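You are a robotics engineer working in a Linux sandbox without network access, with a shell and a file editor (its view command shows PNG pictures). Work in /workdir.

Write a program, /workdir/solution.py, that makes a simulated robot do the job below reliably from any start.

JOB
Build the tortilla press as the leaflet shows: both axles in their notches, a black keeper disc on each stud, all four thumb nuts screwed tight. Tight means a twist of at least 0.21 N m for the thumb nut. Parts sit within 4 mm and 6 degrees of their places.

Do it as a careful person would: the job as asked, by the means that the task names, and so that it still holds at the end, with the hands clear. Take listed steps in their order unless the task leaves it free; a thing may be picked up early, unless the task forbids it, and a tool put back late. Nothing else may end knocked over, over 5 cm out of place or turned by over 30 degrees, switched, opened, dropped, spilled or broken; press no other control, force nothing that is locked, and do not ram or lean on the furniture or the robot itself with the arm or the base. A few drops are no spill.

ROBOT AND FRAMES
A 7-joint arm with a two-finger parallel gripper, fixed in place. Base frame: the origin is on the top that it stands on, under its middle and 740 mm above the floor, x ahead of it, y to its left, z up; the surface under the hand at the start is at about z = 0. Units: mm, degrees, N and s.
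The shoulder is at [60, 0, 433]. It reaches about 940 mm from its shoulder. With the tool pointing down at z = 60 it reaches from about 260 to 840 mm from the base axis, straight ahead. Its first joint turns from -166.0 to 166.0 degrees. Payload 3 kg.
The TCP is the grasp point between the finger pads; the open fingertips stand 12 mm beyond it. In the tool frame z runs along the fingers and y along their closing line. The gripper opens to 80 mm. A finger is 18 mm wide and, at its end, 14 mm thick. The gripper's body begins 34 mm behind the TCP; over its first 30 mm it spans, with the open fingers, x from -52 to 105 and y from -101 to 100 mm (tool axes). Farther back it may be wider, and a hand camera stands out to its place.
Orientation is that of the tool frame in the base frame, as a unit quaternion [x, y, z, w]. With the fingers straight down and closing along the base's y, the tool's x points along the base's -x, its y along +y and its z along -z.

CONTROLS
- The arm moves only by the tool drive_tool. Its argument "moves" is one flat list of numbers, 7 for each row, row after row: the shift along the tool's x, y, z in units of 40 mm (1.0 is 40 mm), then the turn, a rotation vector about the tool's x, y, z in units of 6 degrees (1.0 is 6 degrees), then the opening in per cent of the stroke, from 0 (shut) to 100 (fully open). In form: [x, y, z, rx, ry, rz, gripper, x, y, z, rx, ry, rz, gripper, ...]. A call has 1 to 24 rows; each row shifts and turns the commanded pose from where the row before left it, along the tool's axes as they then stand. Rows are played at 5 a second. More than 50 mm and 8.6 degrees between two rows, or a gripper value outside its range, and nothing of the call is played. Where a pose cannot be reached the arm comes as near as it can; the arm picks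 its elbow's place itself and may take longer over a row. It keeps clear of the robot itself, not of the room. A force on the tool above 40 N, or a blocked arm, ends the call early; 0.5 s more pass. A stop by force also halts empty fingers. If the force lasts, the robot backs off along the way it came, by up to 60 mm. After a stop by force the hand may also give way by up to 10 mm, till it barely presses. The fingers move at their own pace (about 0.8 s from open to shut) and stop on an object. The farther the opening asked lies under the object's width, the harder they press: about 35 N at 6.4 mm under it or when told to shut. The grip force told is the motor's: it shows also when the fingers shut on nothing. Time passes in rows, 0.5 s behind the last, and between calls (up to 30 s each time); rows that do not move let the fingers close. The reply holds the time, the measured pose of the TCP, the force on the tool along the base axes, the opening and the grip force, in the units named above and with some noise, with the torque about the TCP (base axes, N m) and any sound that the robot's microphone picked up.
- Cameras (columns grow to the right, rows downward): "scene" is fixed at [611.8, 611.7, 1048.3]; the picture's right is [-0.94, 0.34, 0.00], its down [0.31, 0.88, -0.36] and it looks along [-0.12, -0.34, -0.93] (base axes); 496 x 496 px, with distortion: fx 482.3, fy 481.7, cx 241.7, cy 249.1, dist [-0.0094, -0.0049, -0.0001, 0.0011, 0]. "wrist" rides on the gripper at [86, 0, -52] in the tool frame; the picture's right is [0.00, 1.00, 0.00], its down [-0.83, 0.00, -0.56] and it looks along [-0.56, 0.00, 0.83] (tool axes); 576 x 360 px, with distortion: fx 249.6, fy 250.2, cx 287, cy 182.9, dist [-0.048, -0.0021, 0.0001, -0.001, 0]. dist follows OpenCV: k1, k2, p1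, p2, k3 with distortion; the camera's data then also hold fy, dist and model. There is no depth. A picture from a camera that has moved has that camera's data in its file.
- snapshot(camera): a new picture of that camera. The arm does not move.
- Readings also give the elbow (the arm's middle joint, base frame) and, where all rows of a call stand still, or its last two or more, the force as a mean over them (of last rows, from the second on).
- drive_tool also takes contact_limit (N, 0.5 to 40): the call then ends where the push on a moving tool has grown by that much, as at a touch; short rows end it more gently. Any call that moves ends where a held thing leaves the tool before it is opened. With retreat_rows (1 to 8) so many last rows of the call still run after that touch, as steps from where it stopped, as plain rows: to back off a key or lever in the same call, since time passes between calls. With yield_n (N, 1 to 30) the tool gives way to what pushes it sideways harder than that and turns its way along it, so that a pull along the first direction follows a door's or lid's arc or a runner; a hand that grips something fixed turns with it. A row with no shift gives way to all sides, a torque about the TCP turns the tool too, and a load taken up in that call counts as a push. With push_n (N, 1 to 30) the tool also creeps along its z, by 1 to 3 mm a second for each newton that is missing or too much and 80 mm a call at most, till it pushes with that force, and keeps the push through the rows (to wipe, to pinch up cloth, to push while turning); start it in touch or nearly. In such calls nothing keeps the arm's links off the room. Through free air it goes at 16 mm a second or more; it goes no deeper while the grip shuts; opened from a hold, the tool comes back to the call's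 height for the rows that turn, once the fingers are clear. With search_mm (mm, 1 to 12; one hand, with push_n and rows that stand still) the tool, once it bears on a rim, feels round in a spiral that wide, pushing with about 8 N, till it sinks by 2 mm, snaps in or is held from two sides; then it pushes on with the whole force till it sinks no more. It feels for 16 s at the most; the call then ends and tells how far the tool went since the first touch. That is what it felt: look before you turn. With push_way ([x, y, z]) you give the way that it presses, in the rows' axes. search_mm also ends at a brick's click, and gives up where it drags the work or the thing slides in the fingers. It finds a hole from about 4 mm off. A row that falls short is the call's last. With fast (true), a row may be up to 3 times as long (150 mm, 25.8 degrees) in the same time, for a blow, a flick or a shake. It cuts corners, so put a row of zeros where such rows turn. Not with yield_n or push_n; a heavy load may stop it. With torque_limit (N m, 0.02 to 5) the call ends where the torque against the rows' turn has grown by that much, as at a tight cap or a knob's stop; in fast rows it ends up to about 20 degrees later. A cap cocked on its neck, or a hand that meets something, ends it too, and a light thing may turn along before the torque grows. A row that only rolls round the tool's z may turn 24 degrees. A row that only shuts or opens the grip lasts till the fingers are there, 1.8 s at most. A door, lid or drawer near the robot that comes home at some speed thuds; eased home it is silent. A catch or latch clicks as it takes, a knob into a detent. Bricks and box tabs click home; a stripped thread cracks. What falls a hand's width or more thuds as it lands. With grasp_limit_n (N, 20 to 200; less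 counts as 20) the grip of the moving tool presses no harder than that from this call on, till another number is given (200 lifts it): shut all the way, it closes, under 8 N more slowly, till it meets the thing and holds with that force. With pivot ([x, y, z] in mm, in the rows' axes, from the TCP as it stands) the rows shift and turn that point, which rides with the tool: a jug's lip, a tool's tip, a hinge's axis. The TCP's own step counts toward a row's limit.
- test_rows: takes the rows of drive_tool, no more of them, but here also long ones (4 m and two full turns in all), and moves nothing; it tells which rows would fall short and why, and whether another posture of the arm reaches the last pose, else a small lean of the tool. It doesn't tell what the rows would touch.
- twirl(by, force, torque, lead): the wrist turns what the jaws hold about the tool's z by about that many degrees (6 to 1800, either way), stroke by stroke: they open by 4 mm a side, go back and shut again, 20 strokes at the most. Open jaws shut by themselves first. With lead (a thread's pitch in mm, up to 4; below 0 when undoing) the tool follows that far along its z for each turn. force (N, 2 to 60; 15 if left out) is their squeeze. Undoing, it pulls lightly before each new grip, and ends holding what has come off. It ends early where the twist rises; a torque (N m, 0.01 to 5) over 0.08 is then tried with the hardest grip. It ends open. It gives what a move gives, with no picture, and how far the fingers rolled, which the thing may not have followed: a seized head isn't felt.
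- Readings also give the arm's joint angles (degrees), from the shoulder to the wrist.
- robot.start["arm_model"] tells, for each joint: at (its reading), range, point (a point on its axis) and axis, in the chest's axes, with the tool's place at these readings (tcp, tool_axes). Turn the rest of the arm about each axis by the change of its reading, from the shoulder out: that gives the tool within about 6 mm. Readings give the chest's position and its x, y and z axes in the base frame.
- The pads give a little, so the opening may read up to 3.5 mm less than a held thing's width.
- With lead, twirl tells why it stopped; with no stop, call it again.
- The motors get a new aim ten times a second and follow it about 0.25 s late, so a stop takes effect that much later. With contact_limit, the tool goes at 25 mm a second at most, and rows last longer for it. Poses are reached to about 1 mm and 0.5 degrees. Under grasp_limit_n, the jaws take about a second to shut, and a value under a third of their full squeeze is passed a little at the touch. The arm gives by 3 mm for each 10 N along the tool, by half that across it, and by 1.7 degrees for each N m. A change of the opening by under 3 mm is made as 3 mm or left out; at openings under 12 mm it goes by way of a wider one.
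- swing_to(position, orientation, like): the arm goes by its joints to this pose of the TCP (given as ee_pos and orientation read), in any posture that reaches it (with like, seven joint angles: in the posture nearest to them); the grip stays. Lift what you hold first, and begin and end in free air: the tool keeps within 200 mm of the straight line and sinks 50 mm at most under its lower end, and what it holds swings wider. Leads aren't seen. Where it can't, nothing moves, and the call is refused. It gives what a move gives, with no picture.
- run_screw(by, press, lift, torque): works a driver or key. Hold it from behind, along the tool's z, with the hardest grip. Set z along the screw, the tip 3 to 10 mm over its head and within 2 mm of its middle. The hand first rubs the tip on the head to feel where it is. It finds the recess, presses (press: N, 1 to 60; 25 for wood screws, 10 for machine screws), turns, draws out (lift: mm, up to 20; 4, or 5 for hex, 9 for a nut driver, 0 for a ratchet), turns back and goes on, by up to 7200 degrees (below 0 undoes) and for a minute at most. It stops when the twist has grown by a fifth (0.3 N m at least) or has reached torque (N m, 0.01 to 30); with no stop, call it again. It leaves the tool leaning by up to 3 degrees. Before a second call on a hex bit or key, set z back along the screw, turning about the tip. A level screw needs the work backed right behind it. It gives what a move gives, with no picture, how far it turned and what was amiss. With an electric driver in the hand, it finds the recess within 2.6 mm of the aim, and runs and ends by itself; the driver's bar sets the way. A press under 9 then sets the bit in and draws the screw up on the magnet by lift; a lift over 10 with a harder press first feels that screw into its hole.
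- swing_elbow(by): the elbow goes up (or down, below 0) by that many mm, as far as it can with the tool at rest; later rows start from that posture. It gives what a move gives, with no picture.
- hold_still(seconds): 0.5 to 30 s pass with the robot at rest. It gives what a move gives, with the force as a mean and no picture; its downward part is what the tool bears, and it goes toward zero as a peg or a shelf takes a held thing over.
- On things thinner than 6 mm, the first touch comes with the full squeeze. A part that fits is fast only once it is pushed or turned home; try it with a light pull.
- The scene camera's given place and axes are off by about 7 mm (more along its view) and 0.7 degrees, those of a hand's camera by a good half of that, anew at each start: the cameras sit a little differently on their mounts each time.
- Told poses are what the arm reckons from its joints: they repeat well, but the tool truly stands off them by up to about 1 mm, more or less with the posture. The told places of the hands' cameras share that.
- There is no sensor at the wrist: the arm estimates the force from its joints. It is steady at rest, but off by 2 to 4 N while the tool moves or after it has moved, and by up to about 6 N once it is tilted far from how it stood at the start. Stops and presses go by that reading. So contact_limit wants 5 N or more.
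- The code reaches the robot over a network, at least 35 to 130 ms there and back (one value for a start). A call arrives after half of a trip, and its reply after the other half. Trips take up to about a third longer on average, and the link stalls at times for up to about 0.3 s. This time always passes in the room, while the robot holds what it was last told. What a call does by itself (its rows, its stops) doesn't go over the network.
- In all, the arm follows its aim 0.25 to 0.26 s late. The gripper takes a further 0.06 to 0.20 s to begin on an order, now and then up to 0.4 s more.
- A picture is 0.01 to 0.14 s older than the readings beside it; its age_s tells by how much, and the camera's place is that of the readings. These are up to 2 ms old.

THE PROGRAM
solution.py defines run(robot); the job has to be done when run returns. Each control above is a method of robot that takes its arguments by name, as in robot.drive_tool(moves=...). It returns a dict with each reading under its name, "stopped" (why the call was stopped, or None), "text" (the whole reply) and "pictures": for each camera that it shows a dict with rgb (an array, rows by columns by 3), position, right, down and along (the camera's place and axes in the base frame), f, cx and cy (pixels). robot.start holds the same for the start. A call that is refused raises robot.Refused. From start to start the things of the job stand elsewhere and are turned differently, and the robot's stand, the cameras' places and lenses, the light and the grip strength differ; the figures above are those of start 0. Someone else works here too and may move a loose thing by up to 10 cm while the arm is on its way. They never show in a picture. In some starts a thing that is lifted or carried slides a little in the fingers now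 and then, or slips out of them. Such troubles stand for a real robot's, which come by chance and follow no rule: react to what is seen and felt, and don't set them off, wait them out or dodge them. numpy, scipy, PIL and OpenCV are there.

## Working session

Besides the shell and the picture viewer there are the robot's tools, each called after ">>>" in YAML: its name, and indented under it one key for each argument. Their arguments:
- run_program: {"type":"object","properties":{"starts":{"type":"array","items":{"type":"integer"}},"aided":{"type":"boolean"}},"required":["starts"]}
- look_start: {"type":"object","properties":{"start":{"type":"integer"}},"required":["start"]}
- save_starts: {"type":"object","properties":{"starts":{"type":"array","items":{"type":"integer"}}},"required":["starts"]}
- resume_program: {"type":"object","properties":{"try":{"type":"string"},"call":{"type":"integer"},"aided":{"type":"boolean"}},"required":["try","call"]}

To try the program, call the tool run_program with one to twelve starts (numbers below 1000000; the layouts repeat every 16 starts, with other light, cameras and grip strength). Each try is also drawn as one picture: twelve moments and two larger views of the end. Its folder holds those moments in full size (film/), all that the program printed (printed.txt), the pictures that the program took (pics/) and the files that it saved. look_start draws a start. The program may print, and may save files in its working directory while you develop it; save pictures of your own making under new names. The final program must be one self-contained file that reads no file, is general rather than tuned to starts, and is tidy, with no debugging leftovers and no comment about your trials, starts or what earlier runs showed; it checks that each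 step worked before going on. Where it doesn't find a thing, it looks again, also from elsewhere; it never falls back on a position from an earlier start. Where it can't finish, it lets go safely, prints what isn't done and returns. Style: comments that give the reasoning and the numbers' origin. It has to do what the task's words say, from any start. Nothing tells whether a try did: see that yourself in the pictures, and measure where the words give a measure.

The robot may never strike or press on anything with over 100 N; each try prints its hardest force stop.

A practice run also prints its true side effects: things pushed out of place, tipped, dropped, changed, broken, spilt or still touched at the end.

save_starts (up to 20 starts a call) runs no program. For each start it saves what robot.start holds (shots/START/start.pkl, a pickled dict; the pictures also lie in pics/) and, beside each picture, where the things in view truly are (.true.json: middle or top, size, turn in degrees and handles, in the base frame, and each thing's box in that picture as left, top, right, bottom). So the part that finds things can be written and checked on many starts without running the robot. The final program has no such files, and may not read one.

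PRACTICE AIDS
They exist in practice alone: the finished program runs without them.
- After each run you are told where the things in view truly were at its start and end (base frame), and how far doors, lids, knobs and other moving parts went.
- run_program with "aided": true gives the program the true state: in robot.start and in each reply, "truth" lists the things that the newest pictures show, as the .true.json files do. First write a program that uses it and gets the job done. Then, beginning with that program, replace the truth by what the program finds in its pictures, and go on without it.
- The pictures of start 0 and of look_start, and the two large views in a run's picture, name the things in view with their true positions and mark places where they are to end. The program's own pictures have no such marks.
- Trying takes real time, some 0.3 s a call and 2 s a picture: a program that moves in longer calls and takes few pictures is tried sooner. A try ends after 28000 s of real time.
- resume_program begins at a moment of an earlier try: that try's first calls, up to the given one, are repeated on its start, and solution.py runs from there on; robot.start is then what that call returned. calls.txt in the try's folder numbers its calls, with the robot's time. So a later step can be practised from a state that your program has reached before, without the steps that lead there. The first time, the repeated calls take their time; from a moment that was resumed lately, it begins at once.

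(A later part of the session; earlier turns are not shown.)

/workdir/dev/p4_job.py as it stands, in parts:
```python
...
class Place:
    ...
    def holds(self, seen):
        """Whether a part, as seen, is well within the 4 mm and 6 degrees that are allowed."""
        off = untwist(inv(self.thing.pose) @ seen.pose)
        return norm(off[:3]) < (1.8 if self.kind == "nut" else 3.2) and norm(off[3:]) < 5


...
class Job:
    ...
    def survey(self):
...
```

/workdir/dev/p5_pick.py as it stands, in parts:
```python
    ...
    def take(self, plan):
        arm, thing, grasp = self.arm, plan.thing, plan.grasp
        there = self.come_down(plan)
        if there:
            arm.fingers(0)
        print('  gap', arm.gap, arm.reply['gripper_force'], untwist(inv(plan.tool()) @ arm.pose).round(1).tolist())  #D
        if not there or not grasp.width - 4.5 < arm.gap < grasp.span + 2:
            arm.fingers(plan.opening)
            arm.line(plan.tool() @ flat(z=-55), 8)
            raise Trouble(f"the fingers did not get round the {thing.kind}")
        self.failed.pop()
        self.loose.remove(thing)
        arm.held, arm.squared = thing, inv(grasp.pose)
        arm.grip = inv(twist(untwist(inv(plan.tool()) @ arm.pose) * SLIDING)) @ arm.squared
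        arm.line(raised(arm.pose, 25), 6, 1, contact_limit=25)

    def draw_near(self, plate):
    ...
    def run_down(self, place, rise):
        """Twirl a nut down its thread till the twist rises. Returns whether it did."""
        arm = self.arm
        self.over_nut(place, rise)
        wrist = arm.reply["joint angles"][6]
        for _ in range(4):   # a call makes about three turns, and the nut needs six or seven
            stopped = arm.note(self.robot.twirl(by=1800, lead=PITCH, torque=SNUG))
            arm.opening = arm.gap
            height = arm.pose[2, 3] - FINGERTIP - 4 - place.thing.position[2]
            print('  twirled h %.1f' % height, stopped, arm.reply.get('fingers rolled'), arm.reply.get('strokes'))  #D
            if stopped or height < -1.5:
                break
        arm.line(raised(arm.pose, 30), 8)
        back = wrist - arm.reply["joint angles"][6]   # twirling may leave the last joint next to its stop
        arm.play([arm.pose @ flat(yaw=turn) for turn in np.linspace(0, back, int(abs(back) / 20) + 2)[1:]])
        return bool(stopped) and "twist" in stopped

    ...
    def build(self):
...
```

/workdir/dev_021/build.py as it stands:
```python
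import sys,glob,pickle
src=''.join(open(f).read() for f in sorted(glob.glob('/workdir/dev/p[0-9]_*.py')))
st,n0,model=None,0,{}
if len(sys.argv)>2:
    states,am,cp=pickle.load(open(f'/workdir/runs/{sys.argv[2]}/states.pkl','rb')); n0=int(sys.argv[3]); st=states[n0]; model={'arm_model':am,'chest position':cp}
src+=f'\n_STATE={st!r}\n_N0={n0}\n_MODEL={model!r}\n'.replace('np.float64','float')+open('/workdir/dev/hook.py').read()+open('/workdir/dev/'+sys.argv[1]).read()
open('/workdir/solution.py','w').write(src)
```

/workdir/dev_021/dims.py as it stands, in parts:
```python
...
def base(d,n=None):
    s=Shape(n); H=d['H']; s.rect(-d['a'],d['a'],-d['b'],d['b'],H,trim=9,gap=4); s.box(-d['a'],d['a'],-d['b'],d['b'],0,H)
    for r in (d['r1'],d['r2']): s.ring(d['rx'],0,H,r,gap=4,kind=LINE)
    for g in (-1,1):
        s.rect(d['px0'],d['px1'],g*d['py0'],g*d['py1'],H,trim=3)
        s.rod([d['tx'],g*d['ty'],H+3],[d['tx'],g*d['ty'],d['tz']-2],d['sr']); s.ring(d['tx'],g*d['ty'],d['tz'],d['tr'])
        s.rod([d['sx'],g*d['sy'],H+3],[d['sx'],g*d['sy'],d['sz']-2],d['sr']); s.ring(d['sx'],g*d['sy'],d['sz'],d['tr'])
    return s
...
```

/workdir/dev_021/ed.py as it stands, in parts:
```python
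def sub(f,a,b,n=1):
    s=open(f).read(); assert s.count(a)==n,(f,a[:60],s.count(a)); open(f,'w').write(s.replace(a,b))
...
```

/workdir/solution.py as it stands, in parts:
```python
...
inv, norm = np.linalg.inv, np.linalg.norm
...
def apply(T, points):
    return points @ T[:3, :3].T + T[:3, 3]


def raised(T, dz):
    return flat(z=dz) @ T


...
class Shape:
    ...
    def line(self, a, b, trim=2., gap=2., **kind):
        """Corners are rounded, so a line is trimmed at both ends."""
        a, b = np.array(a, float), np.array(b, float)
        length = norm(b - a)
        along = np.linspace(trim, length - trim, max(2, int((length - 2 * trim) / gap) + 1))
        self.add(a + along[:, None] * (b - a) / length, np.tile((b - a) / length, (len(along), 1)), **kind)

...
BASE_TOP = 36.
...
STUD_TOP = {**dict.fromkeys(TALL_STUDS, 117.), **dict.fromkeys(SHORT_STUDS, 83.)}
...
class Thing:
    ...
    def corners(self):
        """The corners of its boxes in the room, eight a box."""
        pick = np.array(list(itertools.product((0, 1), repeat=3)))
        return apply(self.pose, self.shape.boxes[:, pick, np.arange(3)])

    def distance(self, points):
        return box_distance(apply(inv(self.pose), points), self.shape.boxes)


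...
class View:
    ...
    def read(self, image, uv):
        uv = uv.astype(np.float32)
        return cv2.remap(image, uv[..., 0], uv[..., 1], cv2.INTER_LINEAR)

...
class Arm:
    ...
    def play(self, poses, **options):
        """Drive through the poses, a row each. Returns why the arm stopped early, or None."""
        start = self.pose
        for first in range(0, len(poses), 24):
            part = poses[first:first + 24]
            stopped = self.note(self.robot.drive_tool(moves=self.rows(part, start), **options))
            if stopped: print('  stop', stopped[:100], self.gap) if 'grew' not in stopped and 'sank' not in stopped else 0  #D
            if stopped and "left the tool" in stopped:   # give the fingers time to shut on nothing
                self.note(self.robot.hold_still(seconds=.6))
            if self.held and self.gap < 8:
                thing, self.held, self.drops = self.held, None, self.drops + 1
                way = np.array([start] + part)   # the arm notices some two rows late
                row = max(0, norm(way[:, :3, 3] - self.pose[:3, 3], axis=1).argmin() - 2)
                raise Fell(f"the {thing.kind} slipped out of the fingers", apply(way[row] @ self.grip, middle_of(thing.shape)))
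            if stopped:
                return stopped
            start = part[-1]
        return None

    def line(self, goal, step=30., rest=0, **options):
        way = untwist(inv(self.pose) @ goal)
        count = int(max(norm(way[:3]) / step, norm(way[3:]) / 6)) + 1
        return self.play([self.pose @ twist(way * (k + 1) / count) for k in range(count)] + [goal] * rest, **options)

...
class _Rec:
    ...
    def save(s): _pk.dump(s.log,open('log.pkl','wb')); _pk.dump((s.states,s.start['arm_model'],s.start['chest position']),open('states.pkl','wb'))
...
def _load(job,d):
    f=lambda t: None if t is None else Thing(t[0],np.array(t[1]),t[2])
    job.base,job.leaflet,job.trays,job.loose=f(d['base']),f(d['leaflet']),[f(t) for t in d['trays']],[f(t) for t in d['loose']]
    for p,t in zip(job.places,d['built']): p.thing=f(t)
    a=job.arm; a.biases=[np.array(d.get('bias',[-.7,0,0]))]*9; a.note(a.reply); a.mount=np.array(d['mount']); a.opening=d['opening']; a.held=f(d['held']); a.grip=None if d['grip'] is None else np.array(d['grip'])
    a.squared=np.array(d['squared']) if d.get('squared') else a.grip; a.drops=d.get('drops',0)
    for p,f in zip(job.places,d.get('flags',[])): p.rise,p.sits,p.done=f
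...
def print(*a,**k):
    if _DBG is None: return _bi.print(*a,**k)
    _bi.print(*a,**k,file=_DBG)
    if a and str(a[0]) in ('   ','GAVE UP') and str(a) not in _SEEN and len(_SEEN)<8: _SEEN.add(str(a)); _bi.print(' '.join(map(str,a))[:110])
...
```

```bash
cd /workdir/dev; cat ed.py; python - <<'E'
from ed import *
sub('p5_pick.py','''        arm.line(raised(arm.pose, 25), 6, 1, contact_limit=25)
''','''        lift, low = 25, thing.corners()[..., 2].min()
        for stud, top in STUD_TOP.items():   # what is on a stud has to come right off it before it goes anywhere
            if thing.distance(apply(self.base.pose, np.array([(*stud, z) for z in np.arange(BASE_TOP, top, 3)]))).min() < 2:
                lift = max(lift, top + 8 - low)
        arm.line(raised(arm.pose, lift), 6, 1, contact_limit=25)
''')
sub('p5_pick.py','''            if stopped or height < -1.5:
                break
''','''            if stopped:
                break
            arm.line(raised(arm.pose, max(0, 1.5 - height)), 4)   # the hand sinks faster than the nut does
''')
sub('p4_job.py','''norm(off[:3]) < (1.8 if self.kind == "nut" else 3.2) and''','''norm(off[:3]) < 3.2 and''')
E
cat > e8.py <<'E'
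class _Dropper:
    """practice only: opens the fingers once during a carry"""
    def __init__(s,rec,seed,chance):
        s.rec=rec; s.rng=np.random.default_rng(seed); s.chance=chance; s.job=None; s.last=None; s.left=None; s.count={}
        s.start=rec.start; s.Refused=rec.Refused
    def __getattr__(s,name): return getattr(s.rec,name)
    def drive_tool(s,moves,**k):
        held=s.job.arm.held
        if held is None: s.last=None
        elif s.last is not held:
            s.last=held; s.left=None; kind=held.kind
            p,most=s.chance[kind]
            if s.count.get(kind,0)<most and s.rng.random()<p and not held.witnesses: s.left=int(s.rng.integers(5,34))
        if held is not None and s.left is not None and not any(x in k for x in ('push_n',)) and k.get('contact_limit',25)==25:
            n=len(moves)//7
            if n>s.left:
                m=np.array(moves).reshape(-1,7)[:s.left+3].copy(); m[s.left:,6]=min(100,(s.job.arm.gap+8)/.8)
                s.rec.drive_tool(moves=m.ravel().tolist())
                r=dict(s.rec.drive_tool(moves=[0,0,0,0,0,0,0]*3)); r['stopped']='the held thing left the tool'
                s.count[held.kind]=s.count.get(held.kind,0)+1; s.left=None; print('  INJECTED',held.kind)
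                return r
            s.left-=n
        return s.rec.drive_tool(moves=moves,**k)
def run(robot):
    rec=_Rec(robot); rec.quiet=True
    try:
        d=_Dropper(rec,int(robot.start['pictures']['wrist']['rgb'].sum()),{'yoke':(.5,1),'plate':(.6,1),'post':(.7,2),'lever':(.7,1),'disc':(.5,2),'nut':(.8,1)})
        job=d.job=Job(d)
        job.run_down=lambda place,rise: 1/0
        def work():
            if _STATE: _load(job,_STATE)
            else: job.survey()
            job.build()
        for step in (work,job.withdraw):
            try: step()
            except ZeroDivisionError: pass
            except (Trouble,robot.Refused) as e: print('GAVE UP',e)
        _bi.print('drops',d.count)
    finally: rec.save()
E
python build.py e8.py; python -c "import ast;ast.parse(open('/workdir/solution.py').read())"; grep -c . /workdir/solution.py
```

```text
def sub(f,a,b,n=1):
    s=open(f).read(); assert s.count(a)==n,(f,a[:60],s.count(a)); open(f,'w').write(s.replace(a,b))
def between(f,a,b,new):
    s=open(f).read(); assert s.count(a)==1,(a,s.count(a)); i=s.index(a); j=s.index(b,i+len(a)); open(f,'w').write(s[:i]+new+s[j:])
1806
```

>>> run_program:
  starts: [48,49,50,51,55,56,57,58,59,60,61,63]

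```text
start 48: the program ran to its end; ended at 376 s after 150 calls; force stops 0; side effects: none; picture: runs/024_start48/film.png
truly, at the start (base frame, mm): press base middle [525.0, 264.0, 59.0], turned -178.0 degrees; hinge yoke middle [825.0, 145.0, 17.0], turned -89.0 degrees; top plate middle [822.0, 305.0, 26.0], turned -179.0 degrees; lever post middle [314.0, 144.0, 36.0], turned -180.0 degrees; lever post middle [312.0, 275.0, 36.0], turned -66.0 degrees; press lever middle [120.0, 278.0, 15.0], turned -90.0 degrees; keeper disc middle [589.0, 125.0, 5.0], turned -22.0 degrees; keeper disc middle [236.0, 254.0, 9.0], turned 7.0 degrees; keeper disc middle [539.0, 431.0, 5.0], turned -152.0 degrees; keeper disc middle [250.0, 318.0, 9.0], turned 180.0 degrees; thumb nut middle [277.0, 397.0, 12.0], turned 47.0 degrees; thumb nut middle [195.0, 344.0, 12.0], turned 160.0 degrees; thumb nut middle [182.0, 462.0, 8.0], turned -38.0 degrees; thumb nut middle [180.0, 281.0, 12.0], turned 180.0 degrees; small parts tray middle [220.0, 276.0, 5.0], turned -180.0 degrees
truly, at the end (base frame, mm): press base middle [525.0, 264.0, 59.0], turned -178.0 degrees; hinge yoke middle [629.0, 271.0, 96.0], turned 1.0 degrees; top plate middle [817.0, 306.0, 26.0], turned -179.0 degrees; lever post middle [314.0, 144.0, 36.0], turned -180.0 degrees; lever post middle [312.0, 275.0, 36.0], turned -66.0 degrees; press lever middle [120.0, 278.0, 15.0], turned -90.0 degrees; keeper disc middle [589.0, 125.0, 5.0], turned -22.0 degrees; keeper disc middle [236.0, 254.0, 9.0], turned 7.0 degrees; keeper disc middle [539.0, 431.0, 5.0], turned -152.0 degrees; keeper disc middle [250.0, 318.0, 9.0], turned 180.0 degrees; thumb nut middle [277.0, 397.0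, 12.0], turned 47.0 degrees; thumb nut middle [195.0, 344.0, 12.0], turned 160.0 degrees; thumb nut middle [182.0, 462.0, 8.0], turned -38.0 degrees; thumb nut middle [180.0, 281.0, 12.0], turned 180.0 degrees; large parts tray middle [818.0, 261.0, 5.0], turned -178.0 degrees; tortilla press leaflet middle [514.0, -19.0, 133.0], turned 179.0 degrees
    the yoke slipped out of the fingers
    the fingers did not get round the yoke
    the yoke is not where it was
    it can't be seen how the yoke lies in the fingers
    there is no clear way for the arm
GAVE UP the hinge yoke could not be put in place
drops {'yoke': 1}

start 49: the program ran to its end; ended at 535 s after 195 calls; force stops 0; side effects: none; picture: runs/024_start49/film.png
truly, at the start (base frame, mm): press base middle [521.0, 381.0, 59.0], turned 179.0 degrees; hinge yoke middle [840.0, 261.0, 17.0], turned -90.0 degrees; top plate middle [786.0, 412.0, 26.0], turned 99.0 degrees; lever post middle [481.0, 241.0, 32.0], turned -99.0 degrees; lever post middle [295.0, 281.0, 36.0], turned 45.0 degrees; press lever middle [120.0, 378.0, 15.0], turned -90.0 degrees; keeper disc middle [442.0, 527.0, 5.0], turned -130.0 degrees; keeper disc middle [250.0, 346.0, 9.0], turned -180.0 degrees; keeper disc middle [23.0, 449.0, 5.0], turned -150.0 degrees; keeper disc middle [263.0, 414.0, 9.0], turned 57.0 degrees; thumb nut middle [595.0, 524.0, 8.0], turned -53.0 degrees; thumb nut middle [514.0, 543.0, 8.0], turned -78.0 degrees; thumb nut middle [288.0, 552.0, 8.0], turned -77.0 degrees; thumb nut middle [180.0, 381.0, 12.0], turned -180.0 degrees; tortilla press leaflet middle [559.0, 57.0, 133.0], turned 172.0 degrees; small parts tray middle [220.0, 376.0, 5.0], turned -180.0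 degrees
truly, at the end (base frame, mm): press base middle [521.0, 381.0, 59.0], turned 179.0 degrees; hinge yoke middle [674.0, 382.0, 18.0], turned -180.0 degrees; top plate middle [786.0, 412.0, 26.0], turned 99.0 degrees; lever post middle [481.0, 241.0, 32.0], turned -99.0 degrees; lever post middle [295.0, 281.0, 36.0], turned 45.0 degrees; press lever middle [120.0, 378.0, 15.0], turned -90.0 degrees; keeper disc middle [442.0, 527.0, 5.0], turned -130.0 degrees; keeper disc middle [250.0, 346.0, 9.0], turned -180.0 degrees; keeper disc middle [23.0, 449.0, 5.0], turned -150.0 degrees; keeper disc middle [263.0, 414.0, 9.0], turned 57.0 degrees; thumb nut middle [595.0, 524.0, 8.0], turned -53.0 degrees; thumb nut middle [514.0, 543.0, 8.0], turned -78.0 degrees; thumb nut middle [288.0, 552.0, 8.0], turned -77.0 degrees; thumb nut middle [180.0, 381.0, 12.0], turned -180.0 degrees; large parts tray middle [839.0, 376.0, 5.0], turned -180.0 degrees; tortilla press leaflet middle [559.0, 57.0, 133.0], turned 172.0 degrees
    the yoke is not where it was
    the yoke slipped out of the fingers
    there is no room for the fingers at the yoke
GAVE UP the hinge yoke could not be put in place
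drops {'yoke': 1}

start 50: the program ran to its end; ended at 710 s after 302 calls; force stops 0; side effects: none; picture: runs/024_start50/film.png
truly, at the start (base frame, mm): press base middle [529.0, 271.0, 59.0], turned -177.0 degrees; hinge yoke middle [854.0, 155.0, 17.0], turned -93.0 degrees; top plate middle [863.0, 315.0, 26.0], turned 177.0 degrees; lever post middle [510.0, 123.0, 32.0], turned 90.0 degrees; lever post middle [4.0, 354.0, 32.0], turned -166.0 degrees; press lever middle [120.0, 278.0, 15.0], turned -90.0 degrees; keeper disc middle [339.0, 293.0, 9.0], turned 63.0 degrees; keeper disc middle [250.0, 246.0, 9.0], turned 180.0 degrees; keeper disc middle [340.0, 364.0, 9.0], turned -53.0 degrees; keeper disc middle [250.0, 318.0, 9.0], turned 180.0 degrees; thumb nut middle [338.0, 463.0, 8.0], turned -31.0 degrees; thumb nut middle [454.0, 425.0, 8.0], turned 53.0 degrees; thumb nut middle [377.0, 98.0, 8.0], turned -168.0 degrees; thumb nut middle [180.0, 281.0, 12.0], turned 180.0 degrees; small parts tray middle [220.0, 276.0, 5.0], turned -180.0 degrees
truly, at the end (base frame, mm): press base middle [529.0, 271.0, 59.0], turned -177.0 degrees; hinge yoke middle [632.0, 276.0, 49.0], turned -177.0 degrees; top plate middle [546.0, 272.0, 58.0], turned -177.0 degrees; lever post middle [423.0, 302.0, 64.0], turned 3.0 degrees; lever post middle [302.0, 308.0, 25.0], turned 155.0 degrees; press lever middle [120.0, 278.0, 15.0], turned -90.0 degrees; keeper disc middle [339.0, 293.0, 9.0], turned 63.0 degrees; keeper disc middle [250.0, 246.0, 9.0], turned 180.0 degrees; keeper disc middle [340.0, 364.0, 9.0], turned -53.0 degrees; keeper disc middle [250.0, 318.0, 9.0], turned 180.0 degrees; thumb nut middle [338.0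, 463.0, 8.0], turned -31.0 degrees; thumb nut middle [454.0, 425.0, 8.0], turned 53.0 degrees; thumb nut middle [377.0, 98.0, 8.0], turned -168.0 degrees; thumb nut middle [180.0, 281.0, 12.0], turned 180.0 degrees; small parts tray middle [220.0, 276.0, 5.0], turned 180.0 degrees
    the post slipped out of the fingers
    there is no room for the fingers at the post
GAVE UP the lever post 2 could not be put in place
drops {'post': 2}

start 51: the program ran to its end; ended at 807 s after 355 calls; force stops 0; side effects: none; picture: runs/024_start51/film.png
truly, at the start (base frame, mm): press base middle [536.0, 328.0, 59.0], turned 180.0 degrees; hinge yoke middle [836.0, 209.0, 17.0], turned -89.0 degrees; top plate middle [834.0, 369.0, 26.0], turned -179.0 degrees; lever post middle [579.0, 191.0, 32.0], turned 146.0 degrees; lever post middle [235.0, 241.0, 36.0], turned -83.0 degrees; press lever middle [118.0, 325.0, 15.0], turned -90.0 degrees; keeper disc middle [296.0, 506.0, 5.0], turned -154.0 degrees; keeper disc middle [248.0, 294.0, 9.0], turned -180.0 degrees; keeper disc middle [342.0, 439.0, 9.0], turned -4.0 degrees; keeper disc middle [248.0, 366.0, 9.0], turned -180.0 degrees; thumb nut middle [405.0, 485.0, 8.0], turned 7.0 degrees; thumb nut middle [500.0, 486.0, 8.0], turned -76.0 degrees; thumb nut middle [151.0, 493.0, 9.0], turned 120.0 degrees; thumb nut middle [178.0, 328.0, 12.0], turned -180.0 degrees; tortilla press leaflet middle [472.0, 21.0, 133.0], turned -173.0 degrees
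truly, at the end (base frame, mm): press base middle [533.0, 327.0, 59.0], turned 180.0 degrees; hinge yoke middle [637.0, 327.0, 49.0], turned -1.0 degrees; top plate middle [550.0, 328.0, 67.0], turned 178.0 degrees; lever post middle [579.0, 191.0, 32.0], turned 146.0 degrees; lever post middle [235.0, 241.0, 36.0], turned -83.0 degrees; press lever middle [118.0, 325.0, 15.0], turned -90.0 degrees; keeper disc middle [296.0, 506.0, 5.0], turned -154.0 degrees; keeper disc middle [248.0, 294.0, 9.0], turned -180.0 degrees; keeper disc middle [342.0, 439.0, 9.0], turned -4.0 degrees; keeper disc middle [248.0, 366.0, 9.0], turned -180.0 degrees; thumb nut middle [405.0, 485.0, 8.0], turned 7.0 degrees; thumb nut middle [500.0, 486.0, 8.0], turned -76.0 degrees; thumb nut middle [151.0, 493.0, 9.0], turned 119.0 degrees; thumb nut middle [178.0, 328.0, 12.0], turned -180.0 degrees; tortilla press leaflet middle [472.0, 21.0, 133.0], turned -173.0 degrees; large parts tray middle [830.0, 324.0, 5.0], turned -179.0 degrees
    the yoke slipped out of the fingers
    the fingers did not get round the yoke
    it can't be seen how the yoke lies in the fingers
    the yoke is not where it was
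    the plate slipped out of the fingers
solution.py:694: RuntimeWarning: divide by zero encountered in divide
  x, y = x / z, y / z
    the plate would not go into its place
    there is no clear way for the arm
GAVE UP the top plate could not be put in place
drops {'yoke': 1, 'plate': 1}

start 55: the program ran to its end; ended at 1331 s after 596 calls; force stops 0; side effects: tp post1 was dropped, not set down; tp lever was dropped, not set down; tp post0 was dropped, not set down; picture: runs/024_start55/film.png
truly, at the start (base frame, mm): press base middle [376.0, -430.0, 59.0], turned 90.0 degrees; hinge yoke middle [272.0, -729.0, 17.0], turned 174.0 degrees; top plate middle [428.0, -747.0, 26.0], turned 169.0 degrees; lever post middle [242.0, -215.0, 36.0], turned -114.0 degrees; lever post middle [334.0, -248.0, 36.0], turned -73.0 degrees; press lever middle [367.0, -24.0, 15.0], turned -179.0 degrees; keeper disc middle [562.0, -260.0, 5.0], turned 6.0 degrees; keeper disc middle [336.0, -154.0, 9.0], turned 91.0 degrees; keeper disc middle [531.0, -387.0, 5.0], turned 45.0 degrees; keeper disc middle [408.0, -154.0, 9.0], turned 91.0 degrees; thumb nut middle [239.0, -409.0, 8.0], turned 146.0 degrees; thumb nut middle [551.0, -482.0, 8.0], turned 81.0 degrees; thumb nut middle [549.0, -120.0, 8.0], turned -155.0 degrees; thumb nut middle [371.0, -84.0, 12.0], turned 91.0 degrees; small parts tray middle [366.0, -124.0, 5.0], turned 91.0 degrees
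truly, at the end (base frame, mm): press base middle [375.0, -430.0, 59.0], turned 89.0 degrees; hinge yoke middle [374.0, -533.0, 49.0], turned 89.0 degrees; top plate middle [376.0, -447.0, 58.0], turned 89.0 degrees; lever post middle [339.0, -325.0, 64.0], turned 89.0 degrees; lever post middle [413.0, -326.0, 64.0], turned -91.0 degrees; press lever middle [375.0, -421.0, 91.0], turned 89.0 degrees; keeper disc middle [420.0, -326.0, 101.0], turned -152.0 degrees; keeper disc middle [309.0, -532.0, 67.0], turned 91.0 degrees; keeper disc middle [421.0, -407.0, 61.0], turned -64.0 degrees; keeper disc middle [441.0, -534.0, 67.0], turned 91.0 degrees; thumb nut middle [239.0, -409.0, 8.0], turned 146.0 degrees; thumb nut middle [551.0, -482.0, 8.0], turned 81.0 degrees; thumb nut middle [549.0, -120.0, 8.0], turned -155.0 degrees; thumb nut middle [371.0, -84.0, 12.0], turned 91.0 degrees
    the plate slipped out of the fingers
    the post slipped out of the fingers
    the post does not sit in its place
    the lever slipped out of the fingers
    from near by, the lever calls for another grasp
    the disc slipped out of the fingers
    there is no room for the fingers at the disc
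    the disc is not where it was
drops {'plate': 1, 'post': 2, 'lever': 1, 'disc': 2}

start 56: the program ran to its end; ended at 2441 s after 1099 calls; force stops 0; side effects: none; picture: runs/024_start56/film.png
truly, at the start (base frame, mm): press base middle [519.0, 334.0, 59.0], turned 86.0 degrees; hinge yoke middle [780.0, 190.0, 17.0], turned 96.0 degrees; top plate middle [802.0, 365.0, 26.0], turned 180.0 degrees; lever post middle [375.0, 425.0, 32.0], turned 40.0 degrees; lever post middle [222.0, 220.0, 36.0], turned -26.0 degrees; press lever middle [70.0, 328.0, 15.0], turned -90.0 degrees; keeper disc middle [365.0, 315.0, 5.0], turned 122.0 degrees; keeper disc middle [200.0, 296.0, 9.0], turned -180.0 degrees; keeper disc middle [281.0, 324.0, 9.0], turned -150.0 degrees; keeper disc middle [200.0, 368.0, 9.0], turned -180.0 degrees; thumb nut middle [-42.0, 406.0, 8.0], turned 153.0 degrees; thumb nut middle [400.0, 515.0, 8.0], turned 109.0 degrees; thumb nut middle [179.0, 507.0, 8.0], turned 52.0 degrees; thumb nut middle [130.0, 331.0, 12.0], turned -180.0 degrees; tortilla press leaflet middle [454.0, 14.0, 133.0], turned -178.0 degrees; small parts tray middle [170.0, 326.0, 5.0], turned -180.0 degrees
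truly, at the end (base frame, mm): press base middle [519.0, 334.0, 59.0], turned 86.0 degrees; hinge yoke middle [512.0, 230.0, 49.0], turned 86.0 degrees; top plate middle [520.0, 316.0, 58.0], turned 85.0 degrees; lever post middle [564.0, 435.0, 64.0], turned -94.0 degrees; lever post middle [491.0, 441.0, 64.0], turned 85.0 degrees; press lever middle [520.0, 342.0, 91.0], turned 86.0 degrees; keeper disc middle [578.0, 226.0, 67.0], turned 117.0 degrees; keeper disc middle [252.0, 271.0, 9.0], turned -89.0 degrees; keeper disc middle [372.0, 300.0, 5.0], turned 168.0 degrees; keeper disc middle [93.0, 399.0, 9.0], turned -43.0 degrees; thumb nut middle [-42.0, 406.0, 8.0], turned 153.0 degrees; thumb nut middle [400.0, 515.0, 8.0], turned 109.0 degrees; thumb nut middle [179.0, 507.0, 8.0], turned 52.0 degrees; thumb nut middle [130.0, 331.0, 12.0], turned -180.0 degrees; tortilla press leaflet middle [454.0, 14.0, 133.0], turned -178.0 degrees; small parts tray middle [170.0, 326.0, 5.0], turned -180.0 degrees
    the lever is not where it was
    the lever slipped out of the fingers
    the disc slipped out of the fingers
    the disc would not go into its place
GAVE UP the keeper disc on short stud 1 could not be put in place
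drops {'lever': 1, 'disc': 2}

start 57: the program ran to its end; ended at 1507 s after 601 calls; force stops 0; side effects: none; picture: runs/024_start57/film.png
truly, at the start (base frame, mm): press base middle [519.0, 273.0, 59.0], turned -179.0 degrees; hinge yoke middle [887.0, 168.0, 17.0], turned 64.0 degrees; top plate middle [834.0, 313.0, 26.0], turned 176.0 degrees; lever post middle [553.0, 442.0, 32.0], turned 96.0 degrees; lever post middle [25.0, 403.0, 32.0], turned 136.0 degrees; press lever middle [120.0, 278.0, 15.0], turned -90.0 degrees; keeper disc middle [297.0, 175.0, 9.0], turned -30.0 degrees; keeper disc middle [250.0, 246.0, 9.0], turned 180.0 degrees; keeper disc middle [343.0, 307.0, 9.0], turned -33.0 degrees; keeper disc middle [250.0, 318.0, 9.0], turned 180.0 degrees; thumb nut middle [315.0, 419.0, 12.0], turned 126.0 degrees; thumb nut middle [437.0, 407.0, 8.0], turned -52.0 degrees; thumb nut middle [245.0, 463.0, 8.0], turned 135.0 degrees; thumb nut middle [197.0, 297.0, 12.0], turned 173.0 degrees; tortilla press leaflet middle [501.0, -38.0, 133.0], turned -177.0 degrees; small parts tray middle [220.0, 276.0, 5.0], turned -180.0 degrees
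truly, at the end (base frame, mm): press base middle [519.0, 273.0, 59.0], turned -179.0 degrees; hinge yoke middle [622.0, 274.0, 49.0], turned -179.0 degrees; top plate middle [536.0, 272.0, 58.0], turned -179.0 degrees; lever post middle [416.0, 235.0, 64.0], turned -179.0 degrees; lever post middle [415.0, 309.0, 64.0], turned 0.0 degrees; press lever middle [120.0, 278.0, 15.0], turned -90.0 degrees; keeper disc middle [297.0, 175.0, 9.0], turned -30.0 degrees; keeper disc middle [250.0, 246.0, 9.0], turned -180.0 degrees; keeper disc middle [343.0, 307.0, 9.0], turned -33.0 degrees; keeper disc middle [250.0, 318.0, 9.0], turned -180.0 degrees; thumb nut middle [315.0, 419.0, 12.0], turned 126.0 degrees; thumb nut middle [437.0, 407.0, 8.0], turned -52.0 degrees; thumb nut middle [245.0, 463.0, 8.0], turned 135.0 degrees; thumb nut middle [197.0, 297.0, 12.0], turned 174.0 degrees; large parts tray middle [831.0, 268.0, 5.0], turned 177.0 degrees
    the yoke slipped out of the fingers
    the plate slipped out of the fingers
    the post slipped out of the fingers
    the post is not where it was
    there is no room for the fingers at the post
    the post is not where it was
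GAVE UP the lever post 2 could not be put in place
drops {'yoke': 1, 'plate': 1, 'post': 1}

start 58: the program ran to its end; ended at 512 s after 179 calls; force stops 0; side effects: none; picture: runs/024_start58/film.png
truly, at the start (base frame, mm): press base middle [537.0, 394.0, 59.0], turned 176.0 degrees; hinge yoke middle [854.0, 252.0, 17.0], turned -91.0 degrees; top plate middle [801.0, 386.0, 26.0], turned 88.0 degrees; lever post middle [334.0, 437.0, 36.0], turned -92.0 degrees; lever post middle [280.0, 162.0, 32.0], turned 87.0 degrees; press lever middle [120.0, 378.0, 15.0], turned -90.0 degrees; keeper disc middle [228.0, 513.0, 9.0], turned 81.0 degrees; keeper disc middle [271.0, 343.0, 9.0], turned 86.0 degrees; keeper disc middle [557.0, 247.0, 5.0], turned -47.0 degrees; keeper disc middle [250.0, 418.0, 9.0], turned 180.0 degrees; thumb nut middle [465.0, 244.0, 8.0], turned 147.0 degrees; thumb nut middle [277.0, 570.0, 8.0], turned -83.0 degrees; thumb nut middle [459.0, 533.0, 8.0], turned 151.0 degrees; thumb nut middle [195.0, 409.0, 12.0], turned -175.0 degrees; tortilla press leaflet middle [537.0, 78.0, 133.0], turned -180.0 degrees
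truly, at the end (base frame, mm): press base middle [535.0, 396.0, 59.0], turned 177.0 degrees; hinge yoke middle [638.0, 391.0, 49.0], turned 177.0 degrees; top plate middle [722.0, 390.0, 60.0], turned 138.0 degrees; lever post middle [334.0, 437.0, 36.0], turned -92.0 degrees; lever post middle [280.0, 162.0, 32.0], turned 87.0 degrees; press lever middle [120.0, 378.0, 15.0], turned -90.0 degrees; keeper disc middle [228.0, 513.0, 9.0], turned 81.0 degrees; keeper disc middle [271.0, 343.0, 9.0], turned 86.0 degrees; keeper disc middle [557.0, 247.0, 5.0], turned -47.0 degrees; keeper disc middle [250.0, 418.0, 9.0], turned 180.0 degrees; thumb nut middle [465.0, 244.0, 8.0], turned 147.0 degrees; thumb nut middle [277.0, 570.0, 8.0], turned -83.0 degrees; thumb nut middle [459.0, 533.0, 8.0], turned 151.0 degrees; thumb nut middle [195.0, 409.0, 12.0], turned -175.0 degrees; large parts tray middle [856.0, 367.0, 5.0], turned 179.0 degrees; tortilla press leaflet middle [537.0, 78.0, 133.0], turned -180.0 degrees
    the yoke slipped out of the fingers
    the fingers did not get round the yoke
    the yoke is not where it was
    the plate slipped out of the fingers
    there is no clear way for the arm
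GAVE UP the top plate could not be put in place
drops {'yoke': 1, 'plate': 1}

start 59: the program ran to its end; ended at 1143 s after 448 calls; force stops 0; side effects: none; picture: runs/024_start59/film.png
truly, at the start (base frame, mm): press base middle [480.0, 376.0, 59.0], turned 180.0 degrees; hinge yoke middle [768.0, 257.0, 17.0], turned -91.0 degrees; top plate middle [801.0, 426.0, 26.0], turned -174.0 degrees; lever post middle [368.0, 530.0, 32.0], turned -78.0 degrees; lever post middle [282.0, 289.0, 36.0], turned 35.0 degrees; press lever middle [70.0, 378.0, 15.0], turned -90.0 degrees; keeper disc middle [407.0, 241.0, 5.0], turned -126.0 degrees; keeper disc middle [196.0, 330.0, 9.0], turned -60.0 degrees; keeper disc middle [68.0, 561.0, 5.0], turned -177.0 degrees; keeper disc middle [219.0, 420.0, 9.0], turned 107.0 degrees; thumb nut middle [526.0, 503.0, 8.0], turned 133.0 degrees; thumb nut middle [432.0, 532.0, 8.0], turned 61.0 degrees; thumb nut middle [282.0, 230.0, 12.0], turned -173.0 degrees; thumb nut middle [138.0, 406.0, 12.0], turned 153.0 degrees; small parts tray middle [170.0, 376.0, 5.0], turned -180.0 degrees
truly, at the end (base frame, mm): press base middle [480.0, 376.0, 59.0], turned -180.0 degrees; hinge yoke middle [773.0, 261.0, 22.0], turned 170.0 degrees; top plate middle [801.0, 426.0, 26.0], turned -174.0 degrees; lever post middle [368.0, 530.0, 32.0], turned -78.0 degrees; lever post middle [282.0, 289.0, 36.0], turned 35.0 degrees; press lever middle [70.0, 378.0, 15.0], turned -90.0 degrees; keeper disc middle [211.0, 485.0, 9.0], turned -126.0 degrees; keeper disc middle [196.0, 330.0, 9.0], turned -60.0 degrees; keeper disc middle [68.0, 561.0, 5.0], turned -177.0 degrees; keeper disc middle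 [219.0, 420.0, 9.0], turned 107.0 degrees; thumb nut middle [526.0, 503.0, 8.0], turned 133.0 degrees; thumb nut middle [432.0, 532.0, 8.0], turned 61.0 degrees; thumb nut middle [282.0, 230.0, 12.0], turned -173.0 degrees; thumb nut middle [138.0, 406.0, 12.0], turned 153.0 degrees; large parts tray middle [806.0, 381.0, 5.0], turned -174.0 degrees; tortilla press leaflet middle [501.0, 88.0, 133.0], turned 179.0 degrees
    the disc slipped out of the fingers
    the disc is not where it was
    the yoke slipped out of the fingers
    there is no room for the fingers at the yoke
    the yoke is not where it was
GAVE UP the hinge yoke could not be put in place
drops {'disc': 1, 'yoke': 1}

start 60: the program ran to its end; ended at 2850 s after 1214 calls; force stops 0; side effects: none; picture: runs/024_start60/film.png
truly, at the start (base frame, mm): press base middle [493.0, 332.0, 59.0], turned -179.0 degrees; hinge yoke middle [517.0, 186.0, 13.0], turned -103.0 degrees; top plate middle [825.0, 357.0, 26.0], turned 93.0 degrees; lever post middle [272.0, 217.0, 36.0], turned 38.0 degrees; lever post middle [-36.0, 274.0, 32.0], turned -95.0 degrees; press lever middle [70.0, 328.0, 15.0], turned -90.0 degrees; keeper disc middle [386.0, 185.0, 5.0], turned 27.0 degrees; keeper disc middle [200.0, 296.0, 9.0], turned -180.0 degrees; keeper disc middle [549.0, 472.0, 5.0], turned 70.0 degrees; keeper disc middle [212.0, 373.0, 9.0], turned -103.0 degrees; thumb nut middle [99.0, 520.0, 8.0], turned -91.0 degrees; thumb nut middle [436.0, 464.0, 8.0], turned 49.0 degrees; thumb nut middle [282.0, 409.0, 12.0], turned -6.0 degrees; thumb nut middle [130.0, 331.0, 12.0], turned 180.0 degrees; tortilla press leaflet middle [436.0, 28.0, 133.0], turned -180.0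 degrees; large parts tray middle [800.0, 321.0, 5.0], turned -178.0 degrees
truly, at the end (base frame, mm): press base middle [493.0, 332.0, 59.0], turned -179.0 degrees; hinge yoke middle [596.0, 334.0, 49.0], turned -179.0 degrees; top plate middle [510.0, 332.0, 58.0], turned -179.0 degrees; lever post middle [149.0, 418.0, 27.0], turned 45.0 degrees; lever post middle [268.0, 322.0, 36.0], turned -90.0 degrees; press lever middle [70.0, 328.0, 15.0], turned -90.0 degrees; keeper disc middle [386.0, 185.0, 5.0], turned 27.0 degrees; keeper disc middle [200.0, 296.0, 9.0], turned 180.0 degrees; keeper disc middle [549.0, 472.0, 5.0], turned 70.0 degrees; keeper disc middle [212.0, 373.0, 9.0], turned -103.0 degrees; thumb nut middle [99.0, 520.0, 8.0], turned -91.0 degrees; thumb nut middle [436.0, 464.0, 8.0], turned 49.0 degrees; thumb nut middle [282.0, 409.0, 12.0], turned -6.0 degrees; thumb nut middle [130.0, 331.0, 12.0], turned 180.0 degrees; small parts tray middle [170.0, 326.0, 5.0], turned 180.0 degrees
    the post slipped out of the fingers
    the post is not where it was
solution.py:694: RuntimeWarning: divide by zero encountered in divide
  x, y = x / z, y / z
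    there is no room for the fingers at the post
    the post could not be brought within good reach
GAVE UP the lever post 1 could not be put in place
drops {'post': 2}

start 61: the program ran to its end; ended at 2266 s after 893 calls; force stops 0; side effects: none; picture: runs/024_start61/film.png
truly, at the start (base frame, mm): press base middle [431.0, 337.0, 59.0], turned -175.0 degrees; hinge yoke middle [792.0, 226.0, 17.0], turned -108.0 degrees; top plate middle [785.0, 362.0, 26.0], turned -178.0 degrees; lever post middle [234.0, 359.0, 36.0], turned -95.0 degrees; lever post middle [219.0, 438.0, 36.0], turned 119.0 degrees; press lever middle [19.0, 318.0, 15.0], turned -90.0 degrees; keeper disc middle [235.0, 237.0, 9.0], turned -37.0 degrees; keeper disc middle [150.0, 286.0, 9.0], turned -180.0 degrees; keeper disc middle [410.0, 481.0, 5.0], turned -124.0 degrees; keeper disc middle [149.0, 358.0, 9.0], turned -180.0 degrees; thumb nut middle [326.0, 493.0, 8.0], turned -33.0 degrees; thumb nut middle [420.0, 196.0, 8.0], turned 76.0 degrees; thumb nut middle [116.0, 455.0, 12.0], turned 168.0 degrees; thumb nut middle [79.0, 321.0, 12.0], turned -180.0 degrees; tortilla press leaflet middle [446.0, 7.0, 133.0], turned 172.0 degrees
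truly, at the end (base frame, mm): press base middle [431.0, 337.0, 59.0], turned -175.0 degrees; hinge yoke middle [534.0, 345.0, 49.0], turned -175.0 degrees; top plate middle [448.0, 339.0, 58.0], turned -175.0 degrees; lever post middle [330.0, 290.0, 64.0], turned -175.0 degrees; lever post middle [324.0, 364.0, 64.0], turned 5.0 degrees; press lever middle [423.0, 336.0, 91.0], turned -175.0 degrees; keeper disc middle [540.0, 280.0, 67.0], turned 74.0 degrees; keeper disc middle [324.0, 371.0, 101.0], turned 36.0 degrees; keeper disc middle [331.0, 284.0, 101.0], turned -101.0 degrees; keeper disc middle [529.0, 412.0, 67.0], turned -103.0 degrees; thumb nut middle [326.0, 493.0, 8.0], turned -33.0 degrees; thumb nut middle [420.0, 196.0, 8.0], turned 76.0 degrees; thumb nut middle [116.0, 455.0, 12.0], turned 168.0 degrees; thumb nut middle [79.0, 321.0, 12.0], turned -180.0 degrees; large parts tray middle [786.0, 317.0, 5.0], turned -178.0 degrees
    the plate slipped out of the fingers
    the disc slipped out of the fingers
    there is no room for the fingers at the disc
    there is no disc in sight
GAVE UP the keeper disc on tall stud 2 could not be put in place
drops {'plate': 1, 'disc': 1}

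start 63: the program ran to its end; ended at 987 s after 428 calls; force stops 0; side effects: none; picture: runs/024_start63/film.png
truly, at the start (base frame, mm): press base middle [542.0, 289.0, 59.0], turned 180.0 degrees; hinge yoke middle [867.0, 169.0, 17.0], turned -87.0 degrees; top plate middle [824.0, 321.0, 26.0], turned -84.0 degrees; lever post middle [588.0, 146.0, 32.0], turned 9.0 degrees; lever post middle [457.0, 123.0, 32.0], turned -84.0 degrees; press lever middle [120.0, 278.0, 15.0], turned -90.0 degrees; keeper disc middle [247.0, 398.0, 9.0], turned 180.0 degrees; keeper disc middle [250.0, 246.0, 9.0], turned 180.0 degrees; keeper disc middle [640.0, 441.0, 5.0], turned 64.0 degrees; keeper disc middle [250.0, 318.0, 9.0], turned 180.0 degrees; thumb nut middle [468.0, 435.0, 8.0], turned 130.0 degrees; thumb nut middle [190.0, 459.0, 8.0], turned -19.0 degrees; thumb nut middle [357.0, 381.0, 12.0], turned -109.0 degrees; thumb nut middle [180.0, 281.0, 12.0], turned 180.0 degrees; small parts tray middle [220.0, 276.0, 5.0], turned -180.0 degrees
truly, at the end (base frame, mm): press base middle [542.0, 288.0, 59.0], turned 179.0 degrees; hinge yoke middle [645.0, 287.0, 49.0], turned -1.0 degrees; top plate middle [559.0, 288.0, 58.0], turned 179.0 degrees; lever post middle [438.0, 326.0, 64.0], turned -1.0 degrees; lever post middle [438.0, 253.0, 64.0], turned 180.0 degrees; press lever middle [588.0, 321.0, 72.0], turned -89.0 degrees; keeper disc middle [247.0, 398.0, 9.0], turned 180.0 degrees; keeper disc middle [250.0, 246.0, 9.0], turned 180.0 degrees; keeper disc middle [640.0, 441.0, 5.0], turned 64.0 degrees; keeper disc middle [250.0, 318.0, 9.0], turned 180.0 degrees; thumb nut middle [468.0, 435.0, 8.0], turned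 130.0 degrees; thumb nut middle [190.0, 459.0, 8.0], turned -19.0 degrees; thumb nut middle [357.0, 381.0, 12.0], turned -109.0 degrees; thumb nut middle [180.0, 281.0, 12.0], turned 180.0 degrees; large parts tray middle [862.0, 284.0, 5.0], turned -177.0 degrees; tortilla press leaflet middle [522.0, -21.0, 133.0], turned -178.0 degrees
    the plate slipped out of the fingers
    the post slipped out of the fingers
    the lever slipped out of the fingers
    there is no room for the fingers at the lever
    there is no room for the fingers at the lever
GAVE UP the press lever could not be put in place
drops {'plate': 1, 'post': 1, 'lever': 1}
```

```bash
cd /workdir/runs; head -60 024_start48/debug.txt | cut -c1-260; echo; head -30 024_start49/debug.txt | cut -c1-260; cat ../dev/sheet.py ../dev/common.py; ls 024_start48/pics | head -5; ls 024_start48/film
```

```text
  untangled [46.0, 2.0, -5.0, 124.0, 0.0, 54.0, 101.0]
  untangled [6.0, 3.0, 13.0, 123.0, 16.0, 58.0, -110.0]
  untangled [58.0, -39.0, 1.0, 162.0, 1.0, 57.0, -0.0]
[35] [35] hinge yoke
[35]   plan yoke cost 7.9 open 63 [0.0, 58.0, 22.0, 0.0, 0.0, 180.0] [0.0, 0.0, 0.0] tilt 0
  take [824.7, 144.6, 4.0] 90.7 score 0.89 last 0.88 tilt 0.1
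  gap 52.8 32.7 [-0.1, -0.0, -1.2, 0.2, 0.0, 0.2]
  grip [-0.1, -0.1, 0.3, -0.3, -0.2, -0.3] 0.81 2 52.8
  INJECTED yoke
  stop the held thing left the tool 0.0
    the yoke slipped out of the fingers
[46]   hunt yoke [664.0, 258.0, 136.0] [([703.0, 253.0, 16.0], [-0.0, 0.0, 1.0], 0.65, 1044), ([703.0, 253.0, 16.0], [0.0, -0.0, 1.0], 0.65, 1044), ([703.0, 253.0, 16.0], [0.01, 0.0, -1.0], 0.81, 470)]
  plan yoke cost 8.0 open 63 [0.0, 58.0, 22.0, 0.0, 0.0, 0.0] [0.0, 0.0, 0.0] tilt 0
  untangled [26.0, 23.0, 0.0, 95.0, 0.0, 63.0, 104.0]
  take [702.6, 253.1, 3.6] -176.4 score 0.56 last 0.62 tilt 0.1
  stop stopped in row 6: the force on the tool changed by as much as was asked; the commanded pose now lies 62.7
  gap 62.7 0.1 [0.4, -0.1, -16.7, 0.2, -0.0, -0.2]
    the fingers did not get round the yoke
[64]   plan yoke cost 9.1 open 63 [0.0, -58.0, 22.0, 0.0, 0.0, 0.0] [0.0, 0.0, 0.0] tilt 0
  take [702.2, 253.4, 3.8] -176.5 score 0.63 last 0.62 tilt 0.0
  stop stopped in row 6: the force on the tool changed by as much as was asked; the commanded pose now lies 62.7
  gap 62.7 0.0 [0.7, -0.7, -16.7, -0.1, -0.0, 0.4]
    the fingers did not get round the yoke
[72]   plan yoke cost 12.3 open 63 [0.0, -58.0, 23.0, -16.0, 0.0, 179.0] [0.0, -0.0, -0.0] tilt 10
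  take [702.7, 253.8, 3.9] -176.4 score 0.60 last 0.61 tilt 0.0
  stop stopped in row 4: the force on the tool changed by as much as was asked; the commanded pose now lies 62.7
  gap 62.7 0.3 [-0.7, -0.2, -17.1, -0.1, 0.2, -0.2]
    the fingers did not get round the yoke
[80]   plan yoke cost 12.5 open 63 [0.0, 58.0, 24.0, -31.0, 0.0, 177.0] [0.0, -0.0, -0.0] tilt 20
  take [702.7, 253.8, 3.8] -176.4 score 0.58 last 0.61 tilt 0.0
  stop stopped in row 4: the force on the tool changed by as much as was asked; the commanded pose now lies 62.7
  gap 62.7 0.0 [-0.7, 0.3, -17.8, -0.4, -0.1, -0.2]
    the fingers did not get round the yoke
[87]   plan yoke cost 14.0 open 63 [0.0, 58.0, 24.0, 0.0, -20.0, 0.0] [0.0, 0.0, 0.0] tilt 20
    the yoke is not where it was
[90]   searched [703.0, 254.0, 0.0] 0 {}
  plan yoke cost 17.4 open 63 [0.0, 58.0, 23.0, 0.0, -10.0, 0.0] [0.0, 0.0, 0.0] tilt 10
  take [702.5, 253.8, 3.9] 3.8 score 0.62 last 0.60 tilt 0.0
  stop stopped in row 5: the force on the tool changed by as much as was asked; the commanded pose now lies 62.7
  gap 62.7 0.0 [-1.1, -0.2, -16.7, -0.1, 0.2, 0.3]
    the fingers did not get round the yoke
[101]   plan yoke cost 22.8 open 50 [0.0, -74.0, 21.0, 16.0, 16.0, -89.0] [10.0, 0.0, -0.0] tilt 22
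  take [699.7, 253.8, 4.0] 7.2 score 0.40 last 0.37 tilt 0.0
  gap 36.9 33.0 [0.5, 2.0, -2.5, -0.7, -0.1, 0.3]
  grip [2.1, -0.1, 0.2, -0.1, 0.6, -0.3] 0.44 47 35.8
  grip [6.5, -0.1, -3.3, 0.1, 2.6, 1.0] 0.44 47 35.8
  base [0.4, -0.1, -0.0, 0.0, 0.0, 0.0] 0.93 0.93
  stop stopped in row 7: the force on the tool changed by as much as was asked; the commanded pose now lies 35.8
  grip [-4.8, 0.2, 2.9, -0.1, 1.6, -0.4] 0.39 47 35.8
  stop stopped in row 4: the force on the tool changed by as much as was asked; the commanded pose now lies 35.8
  grip [-2.5, 0.3, 1.8, -0.1, 3.7, -0.8] 0.38 47 35.8
  stop stopped in row 4: the force on the tool changed by as much as was asked; the commanded pose now lies 35.8
  grip [-5.6, 0.5, 3.3, 0.7, 1.3, -2.0] 0.41 47 35.8
  stop stopped in row 4: the force on the tool changed by as much as was asked; the commanded pose now lies 35.8
  grip [-5.7, 0.5, 3.3, 0.6, 1.2, -2.1] 0.39 47 35.8
[127]   stop stopped in row 15: the force on the tool changed by as much as was asked; the commanded pose now lie 35.8
  lowered [14.6, -0.9, -51.2, -0.4, -0.0, -0.0] h 53.2 [-0.3, -0.5, 1.8]
  felt None [15.0, 2.0, -51.0, -0.4, -0.0, -0.2]
  grip [-3.1, 0.3, 2.1, -0.2, 3.7, -0.8] 0.44 47 35.8
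  grip [2.5, 0.0, -1.4, 0.1, 1.7, -0.3] 0.37 47 35.8

  untangled [55.0, -20.0, 1.0, 148.0, -0.0, 52.0, -101.0]
[31] [31] hinge yoke
[31]   plan yoke cost 8.1 open 63 [0.0, 58.0, 22.0, 0.0, 0.0, 0.0] [0.0, 0.0, 0.0] tilt 0
  take [838.9, 261.9, 3.9] 90.2 score 0.48 last 0.04 tilt 0.0
    the yoke is not where it was
[36]   searched [839.0, 262.0, 0.0] 0 {}
  plan yoke cost 46.5 open 51 [0.0, 44.0, 27.0, -24.0, -24.0, -88.0] [-20.0, -0.0, -0.0] tilt 36
  take [895.9, 257.3, 4.0] 90.7 score 0.74 last 0.71 tilt 0.0
  gap 36.3 31.5 [-4.2, 0.8, -2.6, 0.2, -0.2, -0.3]
  grip [-1.9, 0.0, -3.5, 3.9, 2.0, -2.4] 0.88 2 35.9
  INJECTED yoke
  stop the held thing left the tool 0.0
    the yoke slipped out of the fingers
[50]   untangled [24.0, 18.0, 1.0, 107.0, 40.0, 52.0, -88.0]
  hunt yoke [646.0, 376.0, 135.0] [([790.0, 536.0, 28.0], [-0.72, -0.15, -0.68], 0.7, 738), ([777.0, 497.0, 69.0], [-0.16, -0.71, -0.68], 0.66, 824), ([674.0, 383.0, 17.0], [0.35, -0.0, -0.94], 0.89, 388)]
    there is no room for the fingers at the yoke
[60]   hunt yoke [790.0, 546.0, 37.0] [([934.0, 415.0, 64.0], [-0.12, -0.57, -0.82], 0.75, 555), ([697.0, 437.0, 43.0], [-0.97, 0.1, -0.21], 0.57, 903), ([880.0, 457.0, 72.0], [0.16, -0.57, 0.8], 0.64, 606)]
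    there is no room for the fingers at the yoke
[68]   hunt yoke [941.0, 415.0, 75.0] [([968.0, 329.0, 45.0], [0.62, 0.26, -0.74], 0.6, 552), ([968.0, 320.0, 45.0], [0.65, 0.15, -0.74], 0.59, 554), ([976.0, 346.0, 37.0], [-0.62, 0.26, -0.74], 0.61, 486)]
    there is no room for the fingers at the yoke
[76]   hunt yoke [977.0, 329.0, 55.0] []
  searched [977.0, 329.0, 0.0] 0 {'yoke': 1}
  hunt yoke [977.0, 329.0, 0.0] []
  searched [977.0, 329.0, 0.0] 1 {'yoke': 1}
  searched [840.0, 376.0, 0.0] 0 {'plate': 1, 'yoke': 1}
  searched [838.0, 216.0, 0.0] 0 {'plate': 1, 'yoke': 1}
  searched [842.0, 536.0, 0.0] 0 {'yoke': 1}
  searched [680.0, 379.0, 0.0] 0 {'yoke': 1}
  searched [678.0, 219.0, 0.0] 0 {'yoke': 1}
  searched [682.0, 539.0, 0.0] 0 {'yoke': 1}
import cv2,numpy as np
def sheet(ims,cols,path='/tmp/a.png',scale=1):
    ims=[cv2.resize(i,None,fx=scale,fy=scale,interpolation=cv2.INTER_CUBIC) if scale!=1 else i for i in ims]
    h=max(i.shape[0] for i in ims); w=max(i.shape[1] for i in ims)
    ims=[cv2.copyMakeBorder(i,0,h-i.shape[0],0,w-i.shape[1],0) for i in ims]
    while len(ims)%cols: ims.append(np.zeros_like(ims[0]))
    cv2.imwrite(path,np.vstack([np.hstack(ims[i:i+cols]) for i in range(0,len(ims),cols)])[:,:,::-1])
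import sys,os,pickle,json,glob,time
sys.path.insert(0,'/workdir/dev')
from sheet import *
_SRC=''.join(open(f).read() for f in sorted(glob.glob('/workdir/dev/p[0-9]_*.py')))
open('/tmp/all.py','w').write(_SRC); exec(compile(_SRC,'/tmp/all.py','exec'))
np.set_printoptions(suppress=True,precision=1,linewidth=160)
def truth(s):
    th=json.load(open(f'/workdir/shots/{s}/pics/000_scene.true.json'))['things']+json.load(open(f'/workdir/shots/{s}/pics/000_wrist.true.json'))['things']
    out=[]
    for t in th:
        k=t['name'].split()[-1]
        if k in SHAPES and not any(o.kind==k and norm(o.position[:2]-t['centre'][:2])<1 for o in out): out.append(Thing(k,flat(*t['centre'][:2],t['foot_top_z'][0],t['yaw'])))
    return out
def overlay(view,things,scale=1,mask=False,others=()):
    im=cv2.resize(view.rgb,None,fx=scale,fy=scale,interpolation=cv2.INTER_CUBIC)
    if mask:
        m=cv2.resize(view.free,None,fx=scale,fy=scale,interpolation=0); cv2.drawContours(im,cv2.findContours(m,cv2.RETR_LIST,1)[0],-1,(255,0,255),1)
    for t in things:
        i,uv,n,st=view.edges(t,[o for o in list(things)+list(others) if o is not t],1.5)
        p=view.project(apply(t.pose,t.shape.outline(apply(inv(t.pose),view.eye))[0][i]))
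        for u,q,w in zip(p,uv,st): cv2.circle(im,tuple(np.round((u+.5)*scale-.5).astype(int)),int(scale>2.5),(0,255,255) if w>.3 and norm(u-q)<.8 else (255,0,0),-1)
    return im
000_scene.json
000_scene.png
000_wrist.json
000_wrist.png
003_scene.json
00_0s.png
01_21s.png
02_42s.png
03_70s.png
04_102s.png
05_125s.png
06_144s.png
07_173s.png
08_211s.png
09_254s.png
10_321s.png
11_376s.png
```

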